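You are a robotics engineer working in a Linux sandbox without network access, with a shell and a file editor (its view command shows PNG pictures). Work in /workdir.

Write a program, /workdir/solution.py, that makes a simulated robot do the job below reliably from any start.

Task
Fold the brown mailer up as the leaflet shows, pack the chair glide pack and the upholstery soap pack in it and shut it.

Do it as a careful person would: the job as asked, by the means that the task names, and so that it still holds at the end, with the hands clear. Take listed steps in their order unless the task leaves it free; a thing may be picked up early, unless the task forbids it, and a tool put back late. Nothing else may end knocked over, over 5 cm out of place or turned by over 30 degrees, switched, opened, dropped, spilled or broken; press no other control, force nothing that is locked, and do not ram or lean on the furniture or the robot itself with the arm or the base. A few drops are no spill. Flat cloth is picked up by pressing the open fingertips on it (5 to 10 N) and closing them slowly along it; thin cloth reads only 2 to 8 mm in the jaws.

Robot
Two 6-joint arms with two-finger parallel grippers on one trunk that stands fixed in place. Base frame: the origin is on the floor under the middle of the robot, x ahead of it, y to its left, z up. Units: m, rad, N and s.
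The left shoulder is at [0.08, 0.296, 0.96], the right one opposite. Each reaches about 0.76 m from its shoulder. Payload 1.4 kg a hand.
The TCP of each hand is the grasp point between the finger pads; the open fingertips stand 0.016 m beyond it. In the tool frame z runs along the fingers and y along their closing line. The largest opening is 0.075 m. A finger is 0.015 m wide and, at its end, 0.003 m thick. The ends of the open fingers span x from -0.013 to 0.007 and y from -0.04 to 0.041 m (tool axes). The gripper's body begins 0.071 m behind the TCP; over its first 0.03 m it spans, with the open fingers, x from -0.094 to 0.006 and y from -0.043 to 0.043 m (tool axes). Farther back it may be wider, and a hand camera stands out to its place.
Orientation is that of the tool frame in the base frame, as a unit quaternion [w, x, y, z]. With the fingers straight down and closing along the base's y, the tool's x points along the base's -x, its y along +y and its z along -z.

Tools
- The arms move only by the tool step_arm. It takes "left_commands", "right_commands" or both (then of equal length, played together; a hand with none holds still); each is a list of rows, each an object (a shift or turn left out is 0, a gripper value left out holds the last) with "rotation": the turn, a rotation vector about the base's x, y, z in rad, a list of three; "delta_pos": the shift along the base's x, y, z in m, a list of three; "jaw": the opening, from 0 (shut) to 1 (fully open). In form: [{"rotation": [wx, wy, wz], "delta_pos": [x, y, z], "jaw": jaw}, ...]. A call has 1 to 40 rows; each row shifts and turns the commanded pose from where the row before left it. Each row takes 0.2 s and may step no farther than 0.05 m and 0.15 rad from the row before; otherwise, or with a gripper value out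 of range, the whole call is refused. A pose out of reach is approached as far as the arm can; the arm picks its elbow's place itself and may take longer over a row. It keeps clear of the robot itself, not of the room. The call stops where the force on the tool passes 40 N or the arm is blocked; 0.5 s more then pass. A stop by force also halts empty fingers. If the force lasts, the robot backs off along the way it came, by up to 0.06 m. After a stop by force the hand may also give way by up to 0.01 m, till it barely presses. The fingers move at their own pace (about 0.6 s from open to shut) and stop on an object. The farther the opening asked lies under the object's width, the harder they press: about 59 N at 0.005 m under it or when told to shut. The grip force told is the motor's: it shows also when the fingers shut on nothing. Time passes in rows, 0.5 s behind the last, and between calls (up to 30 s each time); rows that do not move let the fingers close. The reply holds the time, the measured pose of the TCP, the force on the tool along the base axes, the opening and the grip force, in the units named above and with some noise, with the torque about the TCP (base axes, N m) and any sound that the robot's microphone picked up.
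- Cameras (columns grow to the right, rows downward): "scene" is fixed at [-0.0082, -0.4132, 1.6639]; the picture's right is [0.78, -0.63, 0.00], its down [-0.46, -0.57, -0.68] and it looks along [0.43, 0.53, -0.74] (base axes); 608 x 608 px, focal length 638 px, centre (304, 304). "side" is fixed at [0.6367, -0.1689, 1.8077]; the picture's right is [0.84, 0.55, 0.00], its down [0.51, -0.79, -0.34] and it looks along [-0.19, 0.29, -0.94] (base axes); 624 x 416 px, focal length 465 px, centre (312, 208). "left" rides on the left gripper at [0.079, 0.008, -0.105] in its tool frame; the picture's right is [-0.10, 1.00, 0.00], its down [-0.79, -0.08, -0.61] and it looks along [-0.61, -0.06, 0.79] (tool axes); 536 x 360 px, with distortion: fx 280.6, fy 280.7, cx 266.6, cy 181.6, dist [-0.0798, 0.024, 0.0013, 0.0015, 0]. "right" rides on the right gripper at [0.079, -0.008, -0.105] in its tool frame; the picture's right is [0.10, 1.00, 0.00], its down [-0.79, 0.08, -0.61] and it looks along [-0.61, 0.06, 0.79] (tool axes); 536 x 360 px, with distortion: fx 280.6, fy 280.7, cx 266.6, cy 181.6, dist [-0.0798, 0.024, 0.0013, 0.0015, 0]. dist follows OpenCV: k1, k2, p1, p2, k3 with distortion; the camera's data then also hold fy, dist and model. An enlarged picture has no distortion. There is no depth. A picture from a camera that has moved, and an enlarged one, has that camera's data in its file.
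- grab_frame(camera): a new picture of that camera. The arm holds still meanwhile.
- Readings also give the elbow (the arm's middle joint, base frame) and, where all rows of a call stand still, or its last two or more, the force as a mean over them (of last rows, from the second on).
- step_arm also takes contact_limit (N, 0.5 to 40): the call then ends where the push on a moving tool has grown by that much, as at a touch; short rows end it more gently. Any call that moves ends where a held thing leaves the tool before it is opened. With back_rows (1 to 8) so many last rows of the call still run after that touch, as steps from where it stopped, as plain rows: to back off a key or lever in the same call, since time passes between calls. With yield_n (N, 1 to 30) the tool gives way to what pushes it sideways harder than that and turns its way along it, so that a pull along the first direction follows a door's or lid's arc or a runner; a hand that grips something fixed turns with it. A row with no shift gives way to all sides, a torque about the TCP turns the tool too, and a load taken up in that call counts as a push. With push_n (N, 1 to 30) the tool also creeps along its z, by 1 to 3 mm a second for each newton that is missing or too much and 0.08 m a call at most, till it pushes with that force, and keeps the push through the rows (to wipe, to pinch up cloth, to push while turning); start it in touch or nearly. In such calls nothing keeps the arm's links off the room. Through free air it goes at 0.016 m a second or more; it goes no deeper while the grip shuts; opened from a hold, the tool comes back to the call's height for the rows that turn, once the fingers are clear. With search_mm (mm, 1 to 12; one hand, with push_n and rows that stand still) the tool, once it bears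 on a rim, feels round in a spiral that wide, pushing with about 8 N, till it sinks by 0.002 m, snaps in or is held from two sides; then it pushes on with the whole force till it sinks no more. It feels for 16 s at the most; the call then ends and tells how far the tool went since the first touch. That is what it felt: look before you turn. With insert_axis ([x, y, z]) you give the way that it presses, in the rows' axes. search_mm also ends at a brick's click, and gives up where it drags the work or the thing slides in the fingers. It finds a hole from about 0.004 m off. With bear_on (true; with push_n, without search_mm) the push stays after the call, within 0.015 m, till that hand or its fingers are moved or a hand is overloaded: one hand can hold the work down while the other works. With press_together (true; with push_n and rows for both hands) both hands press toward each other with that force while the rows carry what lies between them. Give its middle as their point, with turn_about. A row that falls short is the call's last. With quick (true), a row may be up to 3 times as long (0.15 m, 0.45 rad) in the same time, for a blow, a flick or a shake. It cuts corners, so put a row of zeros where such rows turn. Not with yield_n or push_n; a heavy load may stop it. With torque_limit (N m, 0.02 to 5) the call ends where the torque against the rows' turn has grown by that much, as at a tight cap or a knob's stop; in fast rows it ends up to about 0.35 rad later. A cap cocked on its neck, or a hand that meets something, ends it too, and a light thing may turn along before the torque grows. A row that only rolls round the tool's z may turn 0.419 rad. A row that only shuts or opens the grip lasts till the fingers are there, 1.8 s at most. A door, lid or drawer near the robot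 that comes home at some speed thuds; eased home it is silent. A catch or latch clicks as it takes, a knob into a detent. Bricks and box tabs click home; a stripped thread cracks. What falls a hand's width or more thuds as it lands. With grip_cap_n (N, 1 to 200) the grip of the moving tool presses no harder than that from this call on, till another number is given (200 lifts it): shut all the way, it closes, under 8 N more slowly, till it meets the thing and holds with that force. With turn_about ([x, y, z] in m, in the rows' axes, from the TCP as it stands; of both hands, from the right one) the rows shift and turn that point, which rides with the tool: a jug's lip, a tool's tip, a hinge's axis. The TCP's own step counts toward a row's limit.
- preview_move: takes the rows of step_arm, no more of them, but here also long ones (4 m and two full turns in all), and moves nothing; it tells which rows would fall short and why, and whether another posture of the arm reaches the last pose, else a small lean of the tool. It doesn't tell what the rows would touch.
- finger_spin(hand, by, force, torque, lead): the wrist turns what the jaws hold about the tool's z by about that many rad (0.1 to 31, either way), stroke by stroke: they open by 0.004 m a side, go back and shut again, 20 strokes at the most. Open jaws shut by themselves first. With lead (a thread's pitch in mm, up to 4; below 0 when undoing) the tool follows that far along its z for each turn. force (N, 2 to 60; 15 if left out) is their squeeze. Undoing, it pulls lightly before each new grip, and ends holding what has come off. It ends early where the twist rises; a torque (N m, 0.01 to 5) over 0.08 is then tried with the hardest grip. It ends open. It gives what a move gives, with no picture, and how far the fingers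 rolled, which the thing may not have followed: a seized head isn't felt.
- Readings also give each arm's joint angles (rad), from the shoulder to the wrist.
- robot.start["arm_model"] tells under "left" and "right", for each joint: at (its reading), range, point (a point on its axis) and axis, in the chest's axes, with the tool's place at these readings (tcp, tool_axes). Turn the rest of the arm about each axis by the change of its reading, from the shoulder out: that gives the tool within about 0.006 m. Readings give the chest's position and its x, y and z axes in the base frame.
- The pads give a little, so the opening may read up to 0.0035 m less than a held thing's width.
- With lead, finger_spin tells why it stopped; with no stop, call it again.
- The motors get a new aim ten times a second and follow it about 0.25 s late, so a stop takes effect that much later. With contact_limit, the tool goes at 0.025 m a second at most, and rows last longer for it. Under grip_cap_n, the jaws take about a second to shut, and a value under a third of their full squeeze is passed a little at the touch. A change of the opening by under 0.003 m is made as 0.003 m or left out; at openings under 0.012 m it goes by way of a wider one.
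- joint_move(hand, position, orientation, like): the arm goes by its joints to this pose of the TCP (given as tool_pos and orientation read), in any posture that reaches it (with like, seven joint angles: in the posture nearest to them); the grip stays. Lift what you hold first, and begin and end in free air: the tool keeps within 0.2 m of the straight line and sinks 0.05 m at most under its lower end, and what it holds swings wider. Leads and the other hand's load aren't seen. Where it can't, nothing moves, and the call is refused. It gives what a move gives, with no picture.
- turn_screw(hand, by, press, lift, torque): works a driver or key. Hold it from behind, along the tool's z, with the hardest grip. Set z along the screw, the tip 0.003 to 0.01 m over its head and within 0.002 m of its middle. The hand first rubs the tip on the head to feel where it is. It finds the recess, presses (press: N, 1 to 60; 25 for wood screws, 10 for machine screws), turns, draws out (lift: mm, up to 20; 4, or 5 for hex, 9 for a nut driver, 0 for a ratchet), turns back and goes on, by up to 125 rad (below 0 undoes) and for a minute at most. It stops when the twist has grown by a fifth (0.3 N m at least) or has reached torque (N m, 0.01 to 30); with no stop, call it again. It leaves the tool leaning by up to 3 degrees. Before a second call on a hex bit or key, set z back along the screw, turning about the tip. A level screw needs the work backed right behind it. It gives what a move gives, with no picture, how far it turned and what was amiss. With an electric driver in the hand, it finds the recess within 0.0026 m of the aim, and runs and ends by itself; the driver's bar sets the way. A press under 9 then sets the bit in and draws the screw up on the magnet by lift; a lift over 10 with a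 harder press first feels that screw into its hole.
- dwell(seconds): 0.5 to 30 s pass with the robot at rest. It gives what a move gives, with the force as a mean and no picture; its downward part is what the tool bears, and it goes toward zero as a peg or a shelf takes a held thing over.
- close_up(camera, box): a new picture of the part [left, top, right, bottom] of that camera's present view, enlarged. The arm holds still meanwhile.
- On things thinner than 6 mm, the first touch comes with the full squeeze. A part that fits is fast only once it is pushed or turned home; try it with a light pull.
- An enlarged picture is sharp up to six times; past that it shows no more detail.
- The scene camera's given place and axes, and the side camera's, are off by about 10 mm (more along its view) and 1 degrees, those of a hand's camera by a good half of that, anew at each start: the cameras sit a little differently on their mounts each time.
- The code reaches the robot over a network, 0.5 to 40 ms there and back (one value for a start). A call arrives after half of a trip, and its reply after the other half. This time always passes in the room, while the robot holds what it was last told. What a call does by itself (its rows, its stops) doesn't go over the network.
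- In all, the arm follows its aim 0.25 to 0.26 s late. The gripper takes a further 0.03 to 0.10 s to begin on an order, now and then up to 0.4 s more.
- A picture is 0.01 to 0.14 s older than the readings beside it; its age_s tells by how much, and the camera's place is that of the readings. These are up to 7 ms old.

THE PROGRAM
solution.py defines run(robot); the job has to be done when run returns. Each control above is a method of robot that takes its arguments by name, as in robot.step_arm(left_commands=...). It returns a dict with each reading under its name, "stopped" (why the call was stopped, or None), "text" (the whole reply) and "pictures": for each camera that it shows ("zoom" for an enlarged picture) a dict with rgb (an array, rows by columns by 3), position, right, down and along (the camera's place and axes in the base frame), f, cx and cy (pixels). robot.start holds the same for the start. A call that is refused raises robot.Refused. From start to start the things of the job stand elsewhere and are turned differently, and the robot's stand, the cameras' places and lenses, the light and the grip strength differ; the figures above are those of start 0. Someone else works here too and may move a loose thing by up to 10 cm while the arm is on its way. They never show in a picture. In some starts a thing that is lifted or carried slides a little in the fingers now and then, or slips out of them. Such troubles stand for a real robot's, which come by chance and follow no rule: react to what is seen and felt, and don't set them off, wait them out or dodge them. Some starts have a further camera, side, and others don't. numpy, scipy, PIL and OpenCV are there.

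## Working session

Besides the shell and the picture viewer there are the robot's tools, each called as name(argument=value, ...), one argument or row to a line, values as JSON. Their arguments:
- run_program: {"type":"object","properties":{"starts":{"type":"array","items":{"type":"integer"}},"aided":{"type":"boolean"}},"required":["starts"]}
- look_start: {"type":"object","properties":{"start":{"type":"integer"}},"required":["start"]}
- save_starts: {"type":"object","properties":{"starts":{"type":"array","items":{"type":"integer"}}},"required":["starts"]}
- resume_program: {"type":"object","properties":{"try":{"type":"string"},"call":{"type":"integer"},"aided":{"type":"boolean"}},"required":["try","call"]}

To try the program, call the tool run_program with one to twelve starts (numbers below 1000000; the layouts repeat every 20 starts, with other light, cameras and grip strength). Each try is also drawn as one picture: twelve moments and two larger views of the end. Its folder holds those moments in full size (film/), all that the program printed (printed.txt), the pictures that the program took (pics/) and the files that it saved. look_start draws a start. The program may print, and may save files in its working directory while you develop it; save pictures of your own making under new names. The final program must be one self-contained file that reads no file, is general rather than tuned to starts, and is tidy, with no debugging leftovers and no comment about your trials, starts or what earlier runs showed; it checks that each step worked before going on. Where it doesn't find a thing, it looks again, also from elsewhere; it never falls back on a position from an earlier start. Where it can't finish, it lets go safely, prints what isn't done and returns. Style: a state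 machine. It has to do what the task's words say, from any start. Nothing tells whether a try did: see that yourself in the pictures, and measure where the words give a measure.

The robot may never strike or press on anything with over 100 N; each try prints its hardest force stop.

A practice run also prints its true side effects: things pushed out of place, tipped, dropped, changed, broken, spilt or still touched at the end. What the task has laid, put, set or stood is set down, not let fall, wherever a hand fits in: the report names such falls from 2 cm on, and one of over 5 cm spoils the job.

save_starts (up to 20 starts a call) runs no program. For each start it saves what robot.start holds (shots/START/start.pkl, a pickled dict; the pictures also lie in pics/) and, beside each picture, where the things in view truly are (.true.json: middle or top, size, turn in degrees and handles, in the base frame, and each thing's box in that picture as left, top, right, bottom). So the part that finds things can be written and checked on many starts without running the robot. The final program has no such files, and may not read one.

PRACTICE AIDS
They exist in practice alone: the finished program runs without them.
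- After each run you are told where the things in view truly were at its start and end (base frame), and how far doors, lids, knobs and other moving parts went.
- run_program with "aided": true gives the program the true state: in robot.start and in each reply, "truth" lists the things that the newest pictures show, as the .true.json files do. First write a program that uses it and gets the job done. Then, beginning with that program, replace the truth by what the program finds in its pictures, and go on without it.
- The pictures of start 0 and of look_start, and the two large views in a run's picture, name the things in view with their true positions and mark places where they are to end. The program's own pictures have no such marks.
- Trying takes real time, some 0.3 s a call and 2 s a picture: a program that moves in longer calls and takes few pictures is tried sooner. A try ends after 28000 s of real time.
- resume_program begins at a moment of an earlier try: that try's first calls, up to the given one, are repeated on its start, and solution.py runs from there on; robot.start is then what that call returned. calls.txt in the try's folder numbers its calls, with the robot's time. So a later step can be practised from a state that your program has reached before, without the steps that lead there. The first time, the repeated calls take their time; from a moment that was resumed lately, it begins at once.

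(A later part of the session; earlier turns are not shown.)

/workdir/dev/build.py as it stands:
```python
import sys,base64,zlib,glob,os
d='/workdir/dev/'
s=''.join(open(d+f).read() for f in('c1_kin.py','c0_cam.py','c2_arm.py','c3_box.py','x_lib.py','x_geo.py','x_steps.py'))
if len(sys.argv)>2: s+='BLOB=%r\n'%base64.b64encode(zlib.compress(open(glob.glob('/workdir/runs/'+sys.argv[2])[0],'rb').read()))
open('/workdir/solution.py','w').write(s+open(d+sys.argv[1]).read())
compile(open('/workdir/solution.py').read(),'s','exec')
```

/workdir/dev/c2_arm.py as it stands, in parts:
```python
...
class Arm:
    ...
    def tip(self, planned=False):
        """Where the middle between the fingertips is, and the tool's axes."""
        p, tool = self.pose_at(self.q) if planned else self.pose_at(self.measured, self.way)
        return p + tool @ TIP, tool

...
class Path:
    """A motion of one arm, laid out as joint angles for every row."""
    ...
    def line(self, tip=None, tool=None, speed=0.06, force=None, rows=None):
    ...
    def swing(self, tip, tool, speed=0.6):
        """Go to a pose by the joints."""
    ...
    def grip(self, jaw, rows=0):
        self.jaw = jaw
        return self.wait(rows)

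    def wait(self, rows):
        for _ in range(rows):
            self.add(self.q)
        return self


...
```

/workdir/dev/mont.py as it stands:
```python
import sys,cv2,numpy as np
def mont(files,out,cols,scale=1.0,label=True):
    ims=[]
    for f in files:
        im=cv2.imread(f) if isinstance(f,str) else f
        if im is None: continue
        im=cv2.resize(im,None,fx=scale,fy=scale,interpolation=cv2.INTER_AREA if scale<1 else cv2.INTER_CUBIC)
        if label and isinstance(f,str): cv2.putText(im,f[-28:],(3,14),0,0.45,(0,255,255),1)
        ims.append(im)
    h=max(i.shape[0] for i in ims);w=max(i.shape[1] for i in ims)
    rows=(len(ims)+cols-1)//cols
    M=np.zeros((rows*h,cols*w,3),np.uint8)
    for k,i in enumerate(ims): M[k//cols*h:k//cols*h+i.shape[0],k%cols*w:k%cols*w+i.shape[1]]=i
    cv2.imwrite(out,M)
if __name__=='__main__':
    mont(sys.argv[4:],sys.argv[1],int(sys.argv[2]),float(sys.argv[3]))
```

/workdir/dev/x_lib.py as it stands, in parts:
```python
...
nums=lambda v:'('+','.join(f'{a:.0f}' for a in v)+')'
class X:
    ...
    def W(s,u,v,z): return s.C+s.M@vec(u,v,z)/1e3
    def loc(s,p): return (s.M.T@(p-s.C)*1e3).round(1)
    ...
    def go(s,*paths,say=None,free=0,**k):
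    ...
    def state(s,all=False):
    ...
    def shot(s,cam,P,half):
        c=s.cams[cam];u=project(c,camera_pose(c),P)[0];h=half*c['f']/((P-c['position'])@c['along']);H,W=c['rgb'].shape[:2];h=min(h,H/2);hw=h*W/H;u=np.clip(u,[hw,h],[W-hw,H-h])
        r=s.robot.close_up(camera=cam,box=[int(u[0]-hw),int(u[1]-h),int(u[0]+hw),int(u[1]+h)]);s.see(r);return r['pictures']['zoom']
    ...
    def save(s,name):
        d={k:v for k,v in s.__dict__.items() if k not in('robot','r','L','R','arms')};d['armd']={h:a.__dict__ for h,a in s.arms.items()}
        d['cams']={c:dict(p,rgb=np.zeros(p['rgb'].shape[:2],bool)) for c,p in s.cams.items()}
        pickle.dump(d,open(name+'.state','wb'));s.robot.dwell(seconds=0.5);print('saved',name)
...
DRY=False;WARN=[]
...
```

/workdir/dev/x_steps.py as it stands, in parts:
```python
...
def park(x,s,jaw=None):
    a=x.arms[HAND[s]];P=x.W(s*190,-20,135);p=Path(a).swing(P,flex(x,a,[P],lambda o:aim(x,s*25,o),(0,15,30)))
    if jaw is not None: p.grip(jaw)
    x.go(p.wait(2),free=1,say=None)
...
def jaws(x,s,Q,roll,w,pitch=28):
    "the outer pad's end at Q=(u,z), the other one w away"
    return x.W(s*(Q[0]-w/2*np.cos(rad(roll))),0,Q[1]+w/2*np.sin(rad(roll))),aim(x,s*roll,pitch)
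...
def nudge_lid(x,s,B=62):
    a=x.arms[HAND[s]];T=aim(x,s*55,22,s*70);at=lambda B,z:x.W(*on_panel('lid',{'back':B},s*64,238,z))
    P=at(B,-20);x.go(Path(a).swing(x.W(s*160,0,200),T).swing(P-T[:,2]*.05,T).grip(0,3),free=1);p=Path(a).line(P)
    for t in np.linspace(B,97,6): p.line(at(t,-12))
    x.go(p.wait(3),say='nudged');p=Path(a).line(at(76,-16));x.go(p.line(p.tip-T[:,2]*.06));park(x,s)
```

```bash
cd /workdir; cat dev/x_lib.py; cat dev/c2_arm.py; cat dev/c3_box.py
```

```text
# ---- experiment helpers
import pickle,base64,zlib,time
np.set_printoptions(precision=4,suppress=True,linewidth=200)
half=[(0,-108),(5.5,-109.5),(9.5,-113.5),(11,-119),(90.3,-119)]+[(u,-v) for u,v in EAR[::-1]]+[(93.3,-56.5),(98,-57.8),(156.3,-57.8),(156.3,-53.9),(223,-50.6),(223,50.6),(156.3,53.9),(156.3,57.8),(98,57.8),(93.3,56.5)]+EAR+[(90.3,119.4),(82.5,119.4)]+WING+[(82.5,229.5),]+TUCK
OUT=np.array(half+[(-u,v) for u,v in half[::-1][:-1]])/1e3
SLOTS=[np.array([(u-2.2,v-11.7),(u-2.2,v+11.7),(u+2.2,v+11.7),(u+2.2,v-11.7)])/1e3 for u in(-86.3,86.3) for v in(-29.7,29.7)]
def samples(polys,step=0.004):
    P=[];N=[];I=[];k=0
    for poly in polys:
        for a,b in zip(poly,np.roll(poly,-1,0)):
            L=np.linalg.norm(b-a);k+=1
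            if L<0.004: continue
            n=max(1,int((L-0.003)/step));t=(np.arange(n)+.5)/n
            d=(b-a)/L
            for s in t: P.append(a+d*(0.0015+s*(L-0.003)));N.append([d[1],-d[0]]);I.append(k)
    P=np.array(P);N=np.array(N);return np.c_[P,0*P[:,0]],np.c_[N,0*N[:,0]],np.array(I)
def brown(rgb):
    f=rgb.astype('f4');g=cv2.GaussianBlur(f,(0,0),1.5)+4
    lr=np.log(g[...,0]/g[...,2]);lg=np.log(g[...,1]/g[...,2])
    n=np.percentile(lr,25);k=np.abs(lr-n)<0.08;n=np.median(lr[k]);m=np.median(lg[k])
    a=lr-n;b=lg-m
    mask=(a>0.25)&(b>0.35*a)&(b<0.85*a)&(a<0.9)
    return f[...,0]*0.7+f[...,1]*0.3-0.0*f[...,2],mask
def fit(c,Rc,t,P,N,valid,sched=(30,30,20,20,12,8,5,3,3,2,2),dbg=None):
    F,mask=brown(c['rgb']);mk=cv2.GaussianBlur(mask.astype('f4'),(0,0),1.0);Fs=cv2.GaussianBlur(F,(0,0),0.6)
    for L in sched:
        u=project(c,(Rc,t),P);T=np.cross(N,[0,0,1]);tt=project(c,(Rc,t),P+T*1e-4)-u;n0=project(c,(Rc,t),P+N*1e-4)-u
        n=np.c_[tt[:,1],-tt[:,0]];n/=np.linalg.norm(n,axis=1)[:,None]+1e-12;n*=np.sign((n*n0).sum(1))[:,None]
        s=np.arange(-L-1,L+1.01,0.5);X=u[:,None]+s[None,:,None]*n[:,None]
        sm=lambda im,o=1:map_coordinates(im,[X[...,1]-.5,X[...,0]-.5],order=o,mode='constant')
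        V=sm(valid.astype('f4'))>0.99
        I=sm(mk if L>3 else Fs);g=(I[:,:-2]-I[:,2:])*V[:,:-2]*V[:,2:]
        if L>3: g=g*np.exp(-(s[1:-1]/L)**2*.5)
        j=np.clip(g.argmax(1),1,g.shape[1]-2);i=np.arange(len(j));a,b,d=g[i,j-1],g[i,j],g[i,j+1]
        r=s[1:-1][j]+0.5*np.clip(0.5*(a-d)/(a-2*b+d-1e-9),-1,1)
        good=(b>(0.15 if L>3 else 6))&(b>=a)&(b>=d)&(a!=0)&(d!=0)
        J=np.zeros((len(P),6))
        for k in range(6):
            e=np.zeros(6);e[k]=1e-5;J[:,k]=((project(c,(turn(e[3:])@Rc,t+e[:3]),P)-u)*n).sum(1)/1e-5
        x=np.zeros(6);sig=max(0.4,L/5)
        for _ in range(6):
            w=good/(1+((r-J@x)/sig)**2)/sig**2;A=J.T@(J*w[:,None]);x=np.linalg.solve(A+np.diag([1/.003**2]*3+[1/.02**2]*3)*(1 if L>3 else 0.01),J.T@(w*r))
        Rc=turn(x[3:])@Rc;t=t+x[:3];r=r-J@x
    if dbg is not None:
        im=cv2.resize(c['rgb'][...,::-1],None,fx=2,fy=2,interpolation=cv2.INTER_CUBIC)
        for p,k in zip(project(c,(Rc,t),P),good): cv2.circle(im,(int(np.clip(p[0]*2,-9,9999)),int(np.clip(p[1]*2,-9,9999))),1,(0,255,0) if k else (0,0,255),-1)
        dbg.append(im)
    return Rc,t,A,r,good,n,w
FING=np.array([[(.005,0,.016),(-.008,0,.016),(.005,.002,.016),(-.008,.002,.016),(.007,.008,-.013),(-.036,.008,-.013),(-.036,0,-.013),(.007,0,-.013)],
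 [(.007,.008,-.013),(-.036,.008,-.013),(-.036,0,-.013),(.007,0,-.013),(.008,.022,-.058),(-.085,.022,-.05),(-.085,0,-.05),(.008,0,-.058)]])
def hand_mask(arm,pic,grow=13):
    m=np.zeros(pic['rgb'].shape[:2],'u1');e=arm.errors;pose=(turn(e[33:36])@arm.mount[0],arm.mount[1]+e[30:33])
    for s in(1,-1):
        for F in FING: cv2.fillConvexPoly(m,cv2.convexHull(project(pic,pose,(F+[0,arm.width/2,0])*[1,s,1]).astype('i4')),1)
    B=np.array([(x,y,z) for x in(.008,-.09) for y in(-.062,.062) for z in(-.056,-.075)])
    cv2.fillConvexPoly(m,cv2.convexHull(project(pic,pose,B).astype('i4')),1)
    return cv2.dilate(m,np.ones((grow,grow)))==0
def tool_axes(z,x):
    z=unit(z);x=unit(x-z*(np.array(x)@z));return np.column_stack([x,np.cross(z,x),z])
SHORT={'front wall':'F','back wall':'B','lid':'L','tuck flap':'T','left front ear':'lfe','right front ear':'rfe','left back ear':'lbe','right back ear':'rbe','left outer wall':'lo','right outer wall':'ro','left wall top':'lt','right wall top':'rt','left inner wall':'li','right inner wall':'ri','left lid wing':'lw','right lid wing':'rw'}
nums=lambda v:'('+','.join(f'{a:.0f}' for a in v)+')'
class X:
    def __init__(s,robot):
        s.robot=robot;s.arms={h:Arm(h,robot.start) for h in SIDE};s.L=s.arms['left'];s.R=s.arms['right'];s.obs={h:[] for h in SIDE};s.T={};s.see(robot.start);s.cams={c:p for c,p in robot.start['pictures'].items() if c not in SIDE};s.calls=0
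        s.pose()
    def see(s,r):
        s.fresh=[t['name'] for t in r.get('truth',[])]
        for t in r.get('truth',[]): s.T[t['name']]=t
    def pose(s):
        if DRY: return
        m=s.T['brown mailer'];s.C=vec(*m['centre'][:2],0.74);s.M=rot_z(rad(m['yaw']))
    def W(s,u,v,z): return s.C+s.M@vec(u,v,z)/1e3
    def loc(s,p): return (s.M.T@(p-s.C)*1e3).round(1)
    def tool(s,z,x): return s.M@tool_axes(vec(*z),vec(*x))
    def go(s,*paths,say=None,free=0,**k):
        q0=[p.arm.q for p in paths];ang=k.pop('ang',None)
        if DRY:
            w=check(s,paths,ang)
            if w: WARN.append(f'{say}: {w}')
        r=play(s.robot,s.arms.values(),*paths,**k);s.see(r);s.r=r
        if free:
            for p,q in zip(paths,q0): p.arm.learn_lag(q)
        for l in r['text'].splitlines():
            if any(w in l.lower() for w in('click','thud','crack','microphone')): print('   !!',l[:150])
        for k in r:
            if 'reach' in k or 'sound' in k or 'heard' in k or 'clear' in k: print('   !',k,r[k])
        if say is not None: print(say,*[f"{p.arm.hand[0]} {nums(s.loc(p.arm.tip()[0]))} d{nums(s.M.T@(p.arm.tip()[0]-p.tip)*1e3)}"+f" f{nums(s.M.T@felt(p.arm))}"  for p in paths],s.state())
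        return r
    def state(s,all=False):
        m=s.T['brown mailer'];d=s.loc(vec(*m['centre']));dy=np.degrees(wrap(rad(m['yaw'])-np.arctan2(s.M[1,0],s.M[0,0])));old=s.__dict__.setdefault('old',{});o=[]
        if 'brown mailer' not in s.fresh: o.append('?')
        if np.abs(d-[0,0,1.5]).max()>1.6 or abs(dy)>1.1 or m['tilt']: o.append(f"box{d} y{dy:.0f} t{m['tilt']}")
        for k,v in SHORT.items():
            a=s.T['brown mailer '+k]['now'] if 'brown mailer '+k in s.fresh else None
            for e in('left','right') if a is None and v in'BF' else():
                n=f"brown mailer {e} {k.split()[0]} ear"
                if n in s.fresh: d=s.M.T@s.T[n]['axis'];d=d*np.sign(d[2]+1e-9);a=np.degrees(np.arctan2(d[2],d[1]*(1 if v=='B' else -1)))%179.9
            if a is not None:
                if abs(a-(0 if all else old.get(v,0)))>=1: o.append(f'{v}={a:.0f}');old[v]=a
        return ' '.join(o)
    def shot(s,cam,P,half):
        c=s.cams[cam];u=project(c,camera_pose(c),P)[0];h=half*c['f']/((P-c['position'])@c['along']);H,W=c['rgb'].shape[:2];h=min(h,H/2);hw=h*W/H;u=np.clip(u,[hw,h],[W-hw,H-h])
        r=s.robot.close_up(camera=cam,box=[int(u[0]-hw),int(u[1]-h),int(u[0]+hw),int(u[1]+h)]);s.see(r);return r['pictures']['zoom']
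    def calibrate(s,h,n=8):
        a=s.arms[h];rng=np.random.default_rng(1);P0,N0,_=samples([OUT]+SLOTS);P=s.W(0,0,3)+P0@s.M.T;N=N0@s.M.T;cand=[]
        while len(cand)<150:
            tilt=rng.uniform(0,0.8);az=rng.uniform(-np.pi,np.pi);R=turn([tilt*np.cos(az),tilt*np.sin(az),0])@rot_z(rng.uniform(-2.2,2.2)+(0 if h=='left' else 1))@DOWN
            cam=R@[0.079,0,-0.105];d=R@[-0.3,0,0.95]
            if d[2]>-0.6: continue
            z=rng.uniform(0.81,0.9);aim=s.W(rng.uniform(-80,80),rng.uniform(-30,100),0);p=aim+d*(z+cam[2]-aim[2])/d[2]-cam;q=inverse(h,p,R);w=p-R@WRIST_TO_TCP
            if joint_margin(q)<0.12 or p[1]>0.33 or (p+cam)[0]<0.22 or (p+cam)[2]<0.84 or p[0]>s.C[0]+0.15 or w[1]>0.36 or w[0]<0.23 or w[0]>s.C[0]+0.18: continue
            cand.append((q,p,R))
        Q=np.array([c[0] for c in cand]);pick=[int(np.abs(Q-a.q).sum(1).argmin())]
        while len(pick)<n: pick.append(int(np.min([np.linalg.norm((Q-Q[i])*[1,1,1,1,1,.6],axis=1) for i in pick],0).argmax()))
        while pick:
            i=min(pick,key=lambda i:np.abs(Q[i]-a.q).max());pick.remove(i);q,p,R=cand[i];q0=a.q
            s.go(Path(a).grip(0).swing(p+R@TIP,R).wait(4),free=1)
            pic=s.robot.grab_frame(camera=h)['pictures'][h];R0,t0=a.camera_at(a.measured,a.way)
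            Rc,t,A,r,good,_,_=fit(pic,R0,t0,P,N,hand_mask(a,pic))
            if good.sum()>100 and np.median(np.abs(r[good]))<0.3: s.obs[h].append((a.measured,a.way,Rc,t,gravity_torques(h,a.measured)));s.solve(a)
            else: print('bad view',good.sum())
        print(h,'cal rms',s.solve(a))
    def solve(s,a):
        def f(e):
            o=[]
            for q,w,Rc,t,g in s.obs[a.hand]:
                R,p=a.camera_at(q,w,e,g);d=turn_of(Rc@R.T);o+=[(t-p+np.cross(d,R[:,2]*0.15))/0.0005,d/0.002]
            return np.concatenate(o+[(e-ERROR_MEAN)/ERROR_SPREAD])
        for _ in range(2):
            e=a.errors;r=f(e);J=np.array([(f(e+d*1e-6)-r)/1e-6 for d in np.eye(36)]).T;a.errors=e-np.linalg.lstsq(J,r,rcond=None)[0]
        return f(a.errors)[:-36].std().round(2)
    def save(s,name):
        d={k:v for k,v in s.__dict__.items() if k not in('robot','r','L','R','arms')};d['armd']={h:a.__dict__ for h,a in s.arms.items()}
        d['cams']={c:dict(p,rgb=np.zeros(p['rgb'].shape[:2],bool)) for c,p in s.cams.items()}
        pickle.dump(d,open(name+'.state','wb'));s.robot.dwell(seconds=0.5);print('saved',name)
    @staticmethod
    def load(robot,blob):
        d=pickle.loads(zlib.decompress(base64.b64decode(blob)));s=X.__new__(X);s.arms={}
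        for h,v in d.pop('armd').items(): s.arms[h]=Arm.__new__(Arm);s.arms[h].__dict__.update(v)
        s.__dict__.update(d);s.robot=robot;s.L=s.arms['left'];s.R=s.arms['right'];return s
def pry(x,arm,n,cam,jaw=.5):
    "n: push direction (mailer frame), cam: side of the camera"
    n=vec(*n);cam=vec(*cam);side=np.cross(n,EZ)
    def pose(P,al,be=0,ga=0):
        T=tool_axes(-EZ,cam);s=-np.sign(T[:,1]@n)
        T=turn(np.cross(n,cam)*rad(ga))@T
        T=turn(np.cross(EZ,cam)*rad(be))@T
        T=turn(side*rad(al))@T
        T=x.M@T
        return x.W(*P)-T@(vec(-.002,s*jaw*.0375,.016)-TIP)+EZ*.002*np.sin(rad(al)),T
    return pose
DRY=False;WARN=[]

def pad(x,P,T,n,jaw):
    "tip middle for which the pad that faces n has its end at P"
    s=-np.sign(T[:,1]@(x.M@vec(*n)));return x.W(*P)-T[:,1]*s*jaw*.0375
def hold(x,arm,u,v,z,cam=(0,-1,0),f=15):
    T=x.tool(z,cam);x.go(Path(arm).grip(0).swing(x.W(u,v,45),T).wait(2),free=1)
    x.go(Path(arm).line(x.W(u,v,3)).line(force=[0,0,-f],rows=3).wait(1))
def unhold(x,arm,h=.04):
    p=Path(arm).line(force=[0,0,0],rows=2);x.go(p.line(p.tip+EZ*h))
def look(x,u=0,v=40,h=.3): x.shot('side',x.W(u,v,0),h)
def guarded(f):
    def run(robot):
        x=X.load(robot,BLOB)
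        try: f(x,x.L,x.R)
        except Unfinished as e:
            if DRY: raise
            print('UNFINISHED',e,x.state(1));look(x)
    return run
def aim(x,roll,pitch,spin=0):
    "tool axes in the box frame: roll>0 leans the hand to +u, pitch>0 leans it to the front, spin about its own z"
    return x.M@turn(EY*rad(roll))@turn(EX*rad(pitch))@rot_z(rad(spin))@tool_axes(-EZ,-EY)
def carry(x,p,C,M,steps=8,speed=.05,pivot=None):
    "move the pinched box to a new pose"
    rel=x.M.T@(p.tip-x.C),x.M.T@p.tool;w=turn_of(M@x.M.T)
    for f in np.arange(1,steps+1)/steps:
        m=turn(f*w)@x.M;p.line(x.C+f*(C-x.C)+m@rel[0],m@rel[1],speed=speed)
    x.C,x.M=C,M;return p
def swivel(p,point,w,steps=6):
    t,T=p.tip,p.tool
    for f in np.arange(1,steps+1)/steps: r=turn(w*f);p.line(point+r@(t-point),r@T)
    return p
def pinch_inner(x,a,s,ang,roll,pitch):
    T=aim(x,s*roll,pitch);at=lambda r,t:x.W(s*(158+r*np.cos(rad(t))),0,1.5+r*np.sin(rad(t)))
    P=at(35,ang);x.go(Path(a).grip(.6).swing(P-T[:,2]*.055,T).wait(1),free=1)
    x.go(Path(a).line(P).grip(0,1).line(at(35,90-roll),rows=3).wait(3),say='pinch')
def let_go0(x,a,jaw=.6,h=.055):
    p=Path(a).grip(jaw,4);x.go(p.line(p.tip-p.tool[:,2]*h))

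def felt(a):
    pts,ax,p,T=chain(a.hand,a.measured);J=np.cross(ax,p+T@TIP-pts);w=1/(LAG_SCATTER*STIFFNESS)
    return a.force+np.linalg.lstsq(J*w[:,None],STIFFNESS*(a.q-a.measured)*w,rcond=None)[0]
# ------------------------------------------------------------------- arms

ROW_TIME = 0.2
STIFFNESS = vec(80, 80, 80, 10, 10, 10)
TIP = vec(-0.002, 0, 0.016)

# What sets the true hand apart from its reading, and how large each part may be.
ERROR_SPREAD = np.concatenate([
    [0.012] * 3, [0.015] * 3,                    # shift and turn of the arm's foot
    [0.012, 0.015, 0.015, 0.04, 0.04, 0.015],    # joint offsets
    [0, 0.001, 0.002, 0.01, 0.01, 0],            # sag per N m
    [0.001] * 6,                                 # backlash
    [0.006] * 6,                                 # scale of the joint readings
    [0.005] * 3, [0.01] * 3]) + 1e-6             # shift and turn of the hand camera
ERROR_MEAN = np.zeros(36)
ERROR_MEAN[18:24] = -0.0015

# How far each joint stays behind its aim: friction, friction per N m, droop per N m, and offset.
LAG_MEAN = np.array([[5.8, 1.5, 0, 0.5], [7, 1.55, 0.5, -7], [9, 1.1, -1, 1],
                     [10, 7, -4, 2.5], [10.7, 15, -7.5, 1.8], [10.6, 10, 0, 0]]) / 1000
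LAG_SPREAD = np.array([[1, 0, 0, 1], [1.5, 0.2, 0.4, 3], [1.5, 0.2, 0.5, 3],
                       [1.5, 3, 2, 2], [1.5, 3, 2, 1], [1, 0, 0, 2]]) / 1000
LAG_SCATTER = vec(2.5, 3.6, 5, 4.5, 2.5, 3.2) / 1000


class Unfinished(Exception):
    """A step that cannot be done or did not work."""


class Arm:
    """One arm: its calibration, its friction and the pose that it was last told."""

    def __init__(self, hand, reply):
        self.hand = hand
        self.errors = ERROR_MEAN.copy()
        self.lag = LAG_MEAN.copy()
        self.lag_doubt = np.array([np.diag(row ** 2) for row in LAG_SPREAD])
        self.read(reply)
        self.q = self.measured.copy()
        self.way = np.zeros(6)
        self.trim = np.zeros(6)
        self.force = np.zeros(3)
        self.jaw = min(1.0, self.width / 0.075)
        self.told = vec(*reply[hand + "_tool_pos"]), from_quaternion(reply[hand + "_orientation"])
        picture = reply["pictures"][hand]
        axes, place = camera_pose(picture)
        self.mount = self.told[1].T @ axes, self.told[1].T @ (place - self.told[0])

    def read(self, reply):
        self.measured = vec(*reply[self.hand + "_joint angles"])[[0, 1, 3, 4, 5, 6]]
        self.width = reply[self.hand + "_gripper_width"]

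    def pose_at(self, q, way=0.0, errors=None, gravity=None):
        """The true pose of the tool at these joint readings."""
        e = self.errors if errors is None else errors
        gravity = gravity_torques(self.hand, q) if gravity is None else gravity
        true_q = q + e[6:12] + e[12:18] * gravity + e[18:24] * way + e[24:30] * (q - Q_MIDDLE)
        p, tool = chain(self.hand, true_q)[2:]
        root, lean = arm_root(self.hand), turn(e[3:6])
        return root + e[:3] + lean @ (p - root), lean @ tool

    def camera_at(self, q, way=0.0, errors=None, gravity=None):
        e = self.errors if errors is None else errors
        p, tool = self.pose_at(q, way, e, gravity)
        return tool @ turn(e[33:36]) @ self.mount[0], p + tool @ (self.mount[1] + e[30:33])

    def tip(self, planned=False):
        """Where the middle between the fingertips is, and the tool's axes."""
        p, tool = self.pose_at(self.q) if planned else self.pose_at(self.measured, self.way)
        return p + tool @ TIP, tool

    def joints_for(self, tip, tool):
        """The joint readings that put the fingertips there, or None."""
        p = tip - tool @ TIP
        aim_p, aim_tool = p, tool
        q = inverse(self.hand, p, tool)
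        if q is None:
            aim_p = p + 0.03 * unit(arm_root(self.hand) - p)
        for _ in range(4):
            q = inverse(self.hand, aim_p, aim_tool)
            if q is None:
                return None
            got_p, got_tool = self.pose_at(q)
            aim_p, aim_tool = aim_p + p - got_p, tool @ got_tool.T @ aim_tool
        return q

    def lag_terms(self, torque=0.0):
        gravity = gravity_torques(self.hand, self.q)
        return np.column_stack([self.way, self.way * np.abs(torque - gravity), gravity, np.ones(6)])

    def learn_lag(self, before):
        """Learn from a motion through free air that began at these joint angles."""
        for j, terms in enumerate(self.lag_terms()):
            if abs(self.way[j]) == 1 and abs(self.q[j] - before[j]) > 0.015:
                miss = self.aim[j] - self.measured[j] - terms @ self.lag[j]
                spread = self.lag_doubt[j] @ terms
                variance = terms @ spread + LAG_SCATTER[j] ** 2
                if miss * miss < 12 * variance:
                    self.lag[j] += spread * miss / variance
                    self.lag_doubt[j] -= np.outer(spread, spread) / variance

    def row_to(self, q, jaw, force):
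        """The rows that take the joints on to q and push with that force."""
        self.way = np.clip(self.way + (q - self.q) / 0.0015, -1, 1)
        self.q, self.jaw, self.force = q, jaw, force
        points, axes, p, tool = chain(self.hand, q)
        torque = np.cross(axes, p + tool @ TIP - points) @ force
        aim = q + (self.lag_terms(torque) * self.lag).sum(1) + self.trim + torque / STIFFNESS
        aim = np.clip(aim, Q_LOW + 0.012, Q_HIGH - 0.012)
        self.aim = aim
        p, tool = chain(self.hand, aim)[2:]
        step = np.r_[p - self.told[0], turn_of(tool @ self.told[1].T)]
        self.told = p, tool
        return step


class Path:
    """A motion of one arm, laid out as joint angles for every row."""

    def __init__(self, arm):
        self.arm = arm
        self.rows = []
        self.q, self.jaw, self.force = arm.q, arm.jaw, arm.force
        self.tip, self.tool = arm.tip(planned=True)

    def add(self, q, force=None):
        self.q = q
        self.force = self.force if force is None else force
        self.rows.append((q, self.jaw, self.force))

    def line(self, tip=None, tool=None, speed=0.06, force=None, rows=None):
        tip = self.tip if tip is None else tip
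        tool = self.tool if tool is None else tool
        start_force = self.force
        force = start_force if force is None else np.asarray(force, float)
        rotation = turn_of(tool @ self.tool.T)
        length = max(np.linalg.norm(tip - self.tip), 0.15 * np.linalg.norm(rotation))
        count = rows or max(1, int(np.ceil(length / (speed * ROW_TIME))))
        for f in np.arange(1, count + 1) / count:
            q = self.arm.joints_for(self.tip + f * (tip - self.tip), turn(f * rotation) @ self.tool)
            if joint_margin(q) < -0.02:
                raise Unfinished(f"a place is out of the {self.arm.hand} hand's reach: {tip} {q}")
            self.add(q, start_force + f * (force - start_force))
        self.tip, self.tool = tip, tool
        return self

    def swing(self, tip, tool, speed=0.6):
        """Go to a pose by the joints."""
        q = self.arm.joints_for(tip, tool)
        if joint_margin(q) < -0.02:
            raise Unfinished(f"a place is out of the {self.arm.hand} hand's reach: {tip} {q}")
        start = self.q
        count = int(np.abs((q - start) * [1.5, 1.5, 1.3, 1, 1, 0.7]).max() / (speed * ROW_TIME)) + 2
        for f in np.arange(1, count + 1) / count:
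            self.add(start + (q - start) * (0.6 * f + 0.4 * f * f * (3 - 2 * f)))
        self.tip, self.tool = tip, tool
        return self

    def grip(self, jaw, rows=0):
        self.jaw = jaw
        return self.wait(rows)

    def wait(self, rows):
        for _ in range(rows):
            self.add(self.q)
        return self


def play(robot, arms, *paths, **options):
    """Run the paths of one or both arms together."""
    count = max(len(path.rows) for path in paths)
    commands = {path.arm.hand + "_commands": [] for path in paths}
    for path in paths:
        path.wait(count - len(path.rows))
    for k in range(count):
        steps = [path.arm.row_to(*path.rows[k]) for path in paths]
        parts = 1 + int(max(max(np.linalg.norm(s[:3]) / 0.049, np.linalg.norm(s[3:]) / 0.148) for s in steps))
        for path, step in zip(paths, steps):
            row = {"delta_pos": (step[:3] / parts).tolist(), "rotation": (step[3:] / parts).tolist(),
                   "jaw": float(path.arm.jaw)}
            commands[path.arm.hand + "_commands"] += [row] * parts
    total = len(next(iter(commands.values())))
    for first in range(0, total, 40):
        reply = robot.step_arm(**{name: rows[first:first + 40] for name, rows in commands.items()}, **options)
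        for arm in arms:
            arm.read(reply)
        if reply["stopped"]:
            raise Unfinished("a motion was stopped: " + reply["stopped"])
    return reply


# ----------------------------------------------------------------- mailer
# The blank is laid out in millimetres: u to the right, v toward the lid.

THICK = 3.0
EAR = [(90.3, 59.5), (137.7, 59.5), (141.9, 63.5), (141.9, 101.2), (116.9, 115.2), (90.3, 117)]
WING = [(82.5 + 53.2 * t, 122 + 46.6 * t * t) for t in np.linspace(0, 1, 7)] + [(135.7, 204), (82.5, 222.8)]
TUCK = [(77.2, 229.5)] + [(57.2 + 20 * np.cos(a), 266 + 20 * np.sin(a)) for a in np.linspace(0, HALF_PI, 5)]
FRONT = [(0, -108), (5.5, -109.5), (9.5, -113.5), (11, -119), (90.3, -119), (90.3, -56.5)]


def mirrored(half):
    return half + [(-u, v) for u, v in half[::-1] if u]


def make_panels():
    """For each panel: its parent, a point on its crease, the way away from the crease, its outline."""
    panels = {
        "base": (None, (0, 0), (0, 1), mirrored([(93.3, -56.5), (93.3, 56.5)])),
        "front": ("base", (0, -56.5), (0, -1), mirrored(FRONT)),
        "back": ("base", (0, 56.5), (0, 1), mirrored([(90.3, 56.5), (90.3, 119.4)])),
        "lid": ("back", (0, 119.4), (0, 1), mirrored([(82.5, 119.4), (82.5, 229.5)])),
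        "tuck": ("lid", (0, 229.5), (0, 1), mirrored(TUCK))}
    for side, s in (("right", 1), ("left", -1)):
        for name, parent, crease, outline in (
                ("front ear", "front", 90.3, [(u, -v) for u, v in EAR[::-1]]),
                ("back ear", "back", 90.3, EAR),
                ("wing", "lid", 82.5, WING),
                ("outer", "base", 93.3, [(93.3, -57.8), (156.3, -57.8), (156.3, 57.8), (93.3, 57.8)]),
                ("top", side + " outer", 156.3, [(156.3, -53.9), (163.2, -53.6), (163.2, 53.6), (156.3, 53.9)]),
                ("inner", side + " top", 163.2, [(163.2, -53.6), (223, -50.6), (223, 50.6), (163.2, 53.6)])):
            panels[f"{side} {name}"] = parent, (s * crease, 0), (s, 0), [(s * u, v) for u, v in outline[::s]]
    return {name: (parent, vec(*point, THICK / 2), vec(*away, 0), np.array(outline))
            for name, (parent, point, away, outline) in panels.items()}


PANELS = make_panels()


def panel_frame(name, angles):
    """The turn and shift that take the flat blank's points to where this panel stands."""
    parent, point, away, _ = PANELS[name]
    if parent is None:
        return np.eye(3), np.zeros(3)
    axes, shift = panel_frame(parent, angles)
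    fold = turn(np.cross(away, EZ) * rad(angles.get(name, 0.0)))
    return axes @ fold, shift + axes @ (point - fold @ point)


def on_panel(name, angles, u, v, z=THICK / 2):
    axes, shift = panel_frame(name, angles)
    return axes @ vec(u, v, z) + shift
```

resume_program(
  try="051_start9",
  call=212,
  aided=true,
)

```text
start 9: the program ran to its end; ended at 587 s after 4 calls; force stops 0; side effects: mailer front is still touched; picture: runs/052_start9/film.png
truly, at the start (base frame, m): brown mailer middle [0.471, 0.198, 0.742], turned -90.0 degrees; chair glide pack middle [0.703, -0.254, 0.749], turned -159.0 degrees; brown mailer inside top [0.475, 0.198, 0.743], turned -90.0 degrees; upholstery soap pack middle [0.686, -0.116, 0.749], turned -6.0 degrees; green cloth middle [0.403, 0.527, 0.763], its own corners [[0.314, 0.554, 0.742], [0.399, 0.488, 0.741], [0.333, 0.481, 0.747], [0.495, 0.652, 0.745]], 22% lying open; brown mailer left front ear middle [0.385, 0.313, 0.742], turned to -0.0 degrees (shut 90.0, open 0.0); brown mailer left inner wall middle [0.472, 0.392, 0.741], turned to 0.0 degrees (shut 90.0, open 0.0); white tray middle [0.435, -0.235, 0.752], turned -90.0 degrees; brown mailer left wall top middle [0.471, 0.357, 0.742], turned to 0.0 degrees (shut 90.0, open 0.0); teal lint roller middle [0.55, 0.455, 0.832], turned -90.0 degrees; brown mailer left outer wall middle [0.471, 0.323, 0.742], turned to -0.0 degrees (shut 90.0, open 0.0); sticky roll middle [0.55, 0.555, 0.79], turned -90.0 degrees; brown mailer front wall middle [0.383, 0.198, 0.742], turned to 0.0 degrees (shut 90.0, open 0.0); brown mailer left back ear middle [0.558, 0.312, 0.742], turned to 0.0 degrees (shut 90.0, open 0.0); clear cover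 middle [0.635, 0.525, 0.8], turned -90.0 degrees
truly, at the end (base frame, m): brown mailer middle [0.43, 0.062, 0.741], turned -93.0 degrees; chair glide pack middle [0.703, -0.254, 0.749], turned -159.0 degrees; brown mailer inside top [0.434, 0.062, 0.743], turned -93.0 degrees; upholstery soap pack middle [0.686, -0.116, 0.749], turned -6.0 degrees; brown mailer left wall top middle [0.435, 0.152, 0.806], turned to 69.7 degrees (shut 90.0, open 0.0); brown mailer front wall middle [0.374, 0.065, 0.773], turned to 90.4 degrees (shut 90.0, open 0.0); brown mailer right front ear middle [0.368, -0.049, 0.772], turned to 0.9 degrees (shut 90.0, open 0.0); brown mailer left inner wall middle [0.434, 0.148, 0.776], turned to 108.5 degrees (shut 90.0, open 0.0); brown mailer left outer wall middle [0.435, 0.156, 0.773], turned to 89.8 degrees (shut 90.0, open 0.0); brown mailer left front ear middle [0.403, 0.154, 0.771], turned to 89.5 degrees (shut 90.0, open 0.0); brown mailer left back ear middle [0.47, 0.15, 0.775], turned to 89.5 degrees (shut 90.0, open 0.0); brown mailer left lid wing middle [0.503, 0.163, 0.859], turned to 9.1 degrees (shut 90.0, open 0.0); brown mailer lid middle [0.501, 0.059, 0.859], turned to 0.8 degrees (shut 90.0, open 0.0); brown mailer right outer wall middle [0.423, -0.062, 0.742], turned to 0.7 degrees (shut 90.0, open 0.0); brown mailer back wall middle [0.49, 0.059, 0.773], turned to 82.5 degrees (shut 90.0, open 0.0); brown mailer right wall top middle [0.421, -0.096, 0.745], turned to 44.1 degrees (shut 90.0, open 0.0)
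truly, parts that move: brown mailer left front ear turns from 90 (shut) to 0 (open) degrees: -0 at the start, -0 to 89.5 on the way, 89.5 at the end; brown mailer left inner wall turns from 90 (shut) to 0 (open) degrees: 0 at the start, 0 to 108.8 on the way, 108.5 at the end; brown mailer left wall top turns from 90 (shut) to 0 (open) degrees: 0 at the start, 0 to 69.9 on the way, 69.7 at the end; brown mailer left outer wall turns from 90 (shut) to 0 (open) degrees: -0 at the start, -0 to 90 on the way, 89.8 at the end; brown mailer front wall turns from 90 (shut) to 0 (open) degrees: 0 at the start, 0 to 90.5 on the way, 90.4 at the end; brown mailer left back ear turns from 90 (shut) to 0 (open) degrees: 0 at the start, 0 to 89.6 on the way, 89.5 at the end; brown mailer right front ear turns from 90 (shut) to 0 (open) degrees: 1 at the start, 0.9 to 1 on the way, 0.9 at the end; brown mailer right outer wall turns from 90 (shut) to 0 (open) degrees: 0.7 at the start, 0.7 to 0.7 on the way, 0.7 at the end
```

```bash
cd /workdir; ls runs/052_start9/pics; cat dev/m.sh; dev/m.sh 052 2 1.2
```

```text
268_zoom.json
268_zoom.png
270_left.json
270_left.png
271_zoom.json
271_zoom.png
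#!/bin/bash
# m.sh run cols scale [from] : montage of the run's zoom pictures
d=$(ls -d /workdir/runs/$1*|head -1); cd $d/pics
f=$(for i in *.png; do n=$((10#${i%%_*})); if [ $n -ge ${4:-1} ] && [ $n -le ${5:-99999} ]; then echo $i; fi; done)
python3 /workdir/dev/mont.py /workdir/v/a.png $2 $3 $f; echo $f
268_zoom.png 270_left.png 271_zoom.png
```

View /workdir/v/a.png

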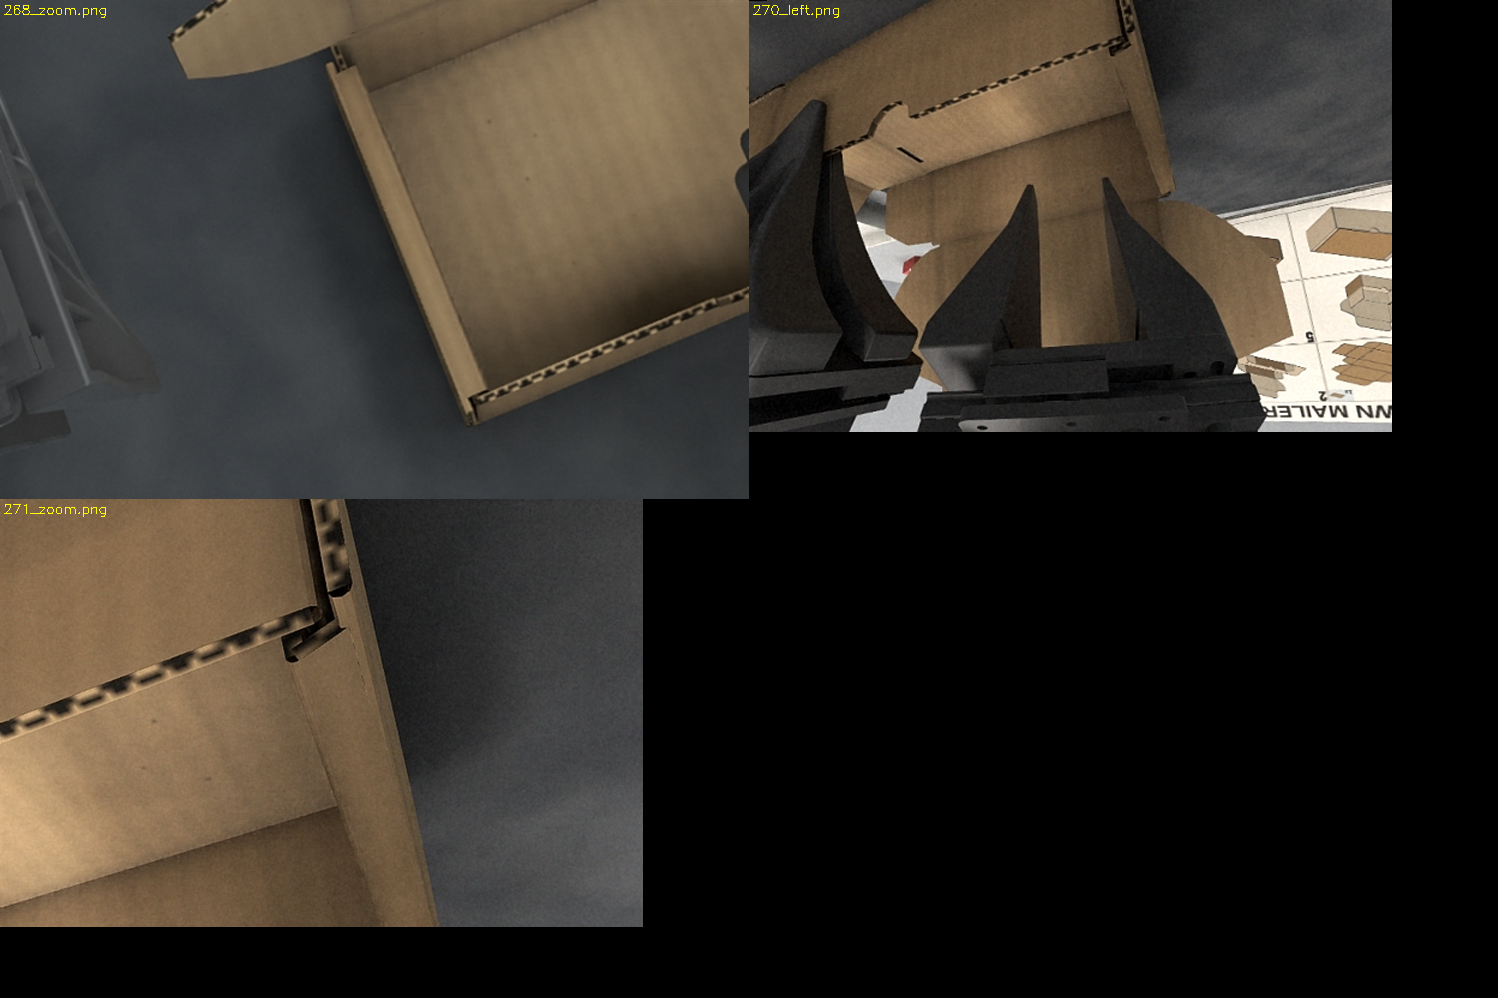

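```bash
cd /workdir; grep -il click runs/0[45]*/*.txt; cat dev/b.sh; tail -3 runs/051_start9/calls.txt | cut -c1-200; cat > dev/e27.py <<'E'
@guarded
def run(x,L,R):
    park(x,-1,0)
    nudge_lid(x,-1,80);print(x.state(1));print(x.r['text'][-600:]);x.save('left')
E
dev/b.sh e27.py '051*/left.state'
```

```text
cd /workdir/dev; export OMP_NUM_THREADS=1; python3 build.py "$1" "$2" && python3 dry.py $3
210 583.0 s step_arm
211 583.0 s close_up
212 584.1 s dwell
dry ok 17 s
```

resume_program(
  try="051_start9",
  call=212,
  aided=true,
)

```text
start 9: the program ran to its end; ended at 601 s after 6 calls; force stops 0; side effects: mailer front is still touched; picture: runs/053_start9/film.png
truly, at the start (base frame, m): brown mailer middle [0.471, 0.198, 0.742], turned -90.0 degrees; chair glide pack middle [0.703, -0.254, 0.749], turned -159.0 degrees; brown mailer inside top [0.475, 0.198, 0.743], turned -90.0 degrees; upholstery soap pack middle [0.686, -0.116, 0.749], turned -6.0 degrees; green cloth middle [0.403, 0.527, 0.763], its own corners [[0.314, 0.554, 0.742], [0.399, 0.488, 0.741], [0.333, 0.481, 0.747], [0.495, 0.652, 0.745]], 22% lying open; brown mailer left front ear middle [0.385, 0.313, 0.742], turned to -0.0 degrees (shut 90.0, open 0.0); brown mailer left inner wall middle [0.472, 0.392, 0.741], turned to 0.0 degrees (shut 90.0, open 0.0); white tray middle [0.435, -0.235, 0.752], turned -90.0 degrees; brown mailer left wall top middle [0.471, 0.357, 0.742], turned to 0.0 degrees (shut 90.0, open 0.0); teal lint roller middle [0.55, 0.455, 0.832], turned -90.0 degrees; brown mailer left outer wall middle [0.471, 0.323, 0.742], turned to -0.0 degrees (shut 90.0, open 0.0); sticky roll middle [0.55, 0.555, 0.79], turned -90.0 degrees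; brown mailer front wall middle [0.383, 0.198, 0.742], turned to 0.0 degrees (shut 90.0, open 0.0); brown mailer left back ear middle [0.558, 0.312, 0.742], turned to 0.0 degrees (shut 90.0, open 0.0); clear cover middle [0.635, 0.525, 0.8], turned -90.0 degrees
truly, at the end (base frame, m): brown mailer middle [0.43, 0.062, 0.741], turned -93.0 degrees; chair glide pack middle [0.703, -0.254, 0.749], turned -159.0 degrees; brown mailer inside top [0.434, 0.062, 0.743], turned -93.0 degrees; upholstery soap pack middle [0.686, -0.116, 0.749], turned -6.0 degrees; brown mailer front wall middle [0.374, 0.065, 0.773], turned to 90.4 degrees (shut 90.0, open 0.0); brown mailer right front ear middle [0.368, -0.049, 0.772], turned to 0.9 degrees (shut 90.0, open 0.0); brown mailer right outer wall middle [0.423, -0.062, 0.742], turned to 0.6 degrees (shut 90.0, open 0.0); brown mailer left lid wing middle [0.485, 0.165, 0.86], turned to 9.1 degrees (shut 90.0, open 0.0); brown mailer right wall top middle [0.421, -0.096, 0.745], turned to 44.1 degrees (shut 90.0, open 0.0); brown mailer back wall middle [0.486, 0.059, 0.773], turned to 90.9 degrees (shut 90.0, open 0.0); brown mailer right back ear middle [0.48, -0.055, 0.772], turned to -0.9 degrees (shut 90.0, open 0.0); brown mailer left wall top middle [0.435, 0.152, 0.806], turned to 69.9 degrees (shut 90.0, open 0.0); brown mailer right inner wall middle [0.42, -0.118, 0.771], turned to 6.3 degrees (shut 90.0, open 0.0); brown mailer right lid wing middle [0.477, -0.046, 0.86], turned to 0.7 degrees (shut 90.0, open 0.0); brown mailer lid middle [0.483, 0.06, 0.859], turned to 1.2 degrees (shut 90.0, open 0.0); brown mailer left inner wall middle [0.434, 0.148, 0.776], turned to 108.0 degrees (shut 90.0, open 0.0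)
truly, parts that move: brown mailer left front ear turns from 90 (shut) to 0 (open) degrees: -0 at the start, -0 to -0 on the way, -0 at the end; brown mailer left inner wall turns from 90 (shut) to 0 (open) degrees: 0 at the start, 0 to 108.6 on the way, 108 at the end; brown mailer left wall top turns from 90 (shut) to 0 (open) degrees: 0 at the start, 0 to 69.9 on the way, 69.9 at the end; brown mailer left outer wall turns from 90 (shut) to 0 (open) degrees: -0 at the start, -0 to 89.8 on the way, 89.8 at the end; brown mailer front wall turns from 90 (shut) to 0 (open) degrees: 0 at the start, 0 to 90.5 on the way, 90.4 at the end; brown mailer left back ear turns from 90 (shut) to 0 (open) degrees: 0 at the start, 0 to 0 on the way, 0 at the end; brown mailer right front ear turns from 90 (shut) to 0 (open) degrees: 0.9 at the start, 0.9 to 0.9 on the way, 0.9 at the end; brown mailer right outer wall turns from 90 (shut) to 0 (open) degrees: 0.7 at the start, 0.6 to 0.7 on the way, 0.6 at the end
nudged l (-68,53,180) d(-4,5,-3) f(-1,-1,1) B=91 L=4
F=90 B=91 L=1 lt=70 rt=44 li=108 ri=6 lw=9
38, 1.061, 1.107, -0.138]
left_elbow: [0.2181, 0.3139, 1.185]
right_tool_pos: [0.367, 0.0228, 0.7911]
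right_orientation: [0.201, -0.672, 0.693, 0.168]
right_wrist_force: [-0.4, -1.1, 12.1]
right_mean force: [-0.62, -1.74, 12.25]
right_ft_torque: [0.16, -0.05, -0.01]
right_gripper_width: 0.0023
right_finger_force: 50.7
right_joint angles: [0.749, 0.625, 0.0, 1.82, 0.279, 1.232, -0.721]
right_elbow: [0.1882, -0.181, 1.1739]
left joints allow a turn about the tool's z of: [1.92, -2.269]
chest position: [-0.0001, -0.0001, 0.96]
chest axes: [[1.0, 0.0, 0.0002], [0.0, 1.0, 0.0], [-0.0002, 0.0, 1.0]]
saved left
```

```bash
cd /workdir; cat runs/053*/printed.txt
```

```text
nudged l (-68,53,180) d(-4,5,-3) f(-1,-1,1) B=91 L=4
F=90 B=91 L=1 lt=70 rt=44 li=108 ri=6 lw=9
38, 1.061, 1.107, -0.138]
left_elbow: [0.2181, 0.3139, 1.185]
right_tool_pos: [0.367, 0.0228, 0.7911]
right_orientation: [0.201, -0.672, 0.693, 0.168]
right_wrist_force: [-0.4, -1.1, 12.1]
right_mean force: [-0.62, -1.74, 12.25]
right_ft_torque: [0.16, -0.05, -0.01]
right_gripper_width: 0.0023
right_finger_force: 50.7
right_joint angles: [0.749, 0.625, 0.0, 1.82, 0.279, 1.232, -0.721]
right_elbow: [0.1882, -0.181, 1.1739]
left joints allow a turn about the tool's z of: [1.92, -2.269]
chest position: [-0.0001, -0.0001, 0.96]
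chest axes: [[1.0, 0.0, 0.0002], [0.0, 1.0, 0.0], [-0.0002, 0.0, 1.0]]
saved left
```

```bash
cd /workdir; cat dev/e25.py; grep dwell runs/053*/calls.txt | tail -1; cat > dev/e28.py <<'E'
@guarded
def run(x,L,R):
    s=-1;a=L;x.shot('side',x.W(-85,0,20),.08)
    def tell(n):
        if not DRY: print(n,[x.T['brown mailer left '+k]['now'] for k in('outer wall','wall top','inner wall')],a.width,x.r['left_finger_force'],nums(x.loc(a.tip()[0])))
    an={'back':90,'front':90}
    P,T=jaws(x,s,(89.8+15,9),1,30);x.go(Path(a).swing(P-T[:,2]*.085,T).grip(.4,3),free=1,ang=an)
    x.go(Path(a).line(P).wait(2),ang=an);tell('at')
    x.go(Path(a).grip(0,6),grip_cap_n=200,ang=an);tell('full')
    for cap in(35,22,14,9,6,4,2.5,1.5,1): x.go(Path(a).wait(6),grip_cap_n=cap,ang=an);tell(cap)
    x.go(Path(a).grip(.4,6),ang=an);tell('open');x.save('left')
E
dev/b.sh e28.py '053*/left.state'
```

```text
@guarded
def run(x,L,R):
    s=-1;a=L;P,T=jaws(x,s,(101,11),6,26)
    x.go(Path(a).swing(P-T[:,2]*.09,T).grip(.35,3),free=1);x.go(Path(a).line(P).wait(2),say='around')
    pr=lambda:print('  w',a.width,x.r['left_finger_force'],[x.T['brown mailer left '+k]['now'] for k in('outer wall','wall top','inner wall')])
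    for cap in(2,5,10):
        x.go(Path(a).grip(0).wait(10),say=cap,grip_cap_n=cap);pr()
        x.go(Path(a).line(force=[0,0,-8],rows=4).wait(3));pr()
        x.go(swivel(Path(a),P,x.M@EY*rad(7),4).wait(2));pr()
        x.go(Path(a).line(P,T,force=[0,0,0],rows=3).grip(.35,4));pr()
    x.go(rise(Path(a).grip(.4,4),120,x).wait(1),say='free',grip_cap_n=200);park(x,-1);x.shot('side',x.W(0,0,40),.18);print(x.state(1));x.save('left')
218 601.4 s dwell
dry ok 26 s
```

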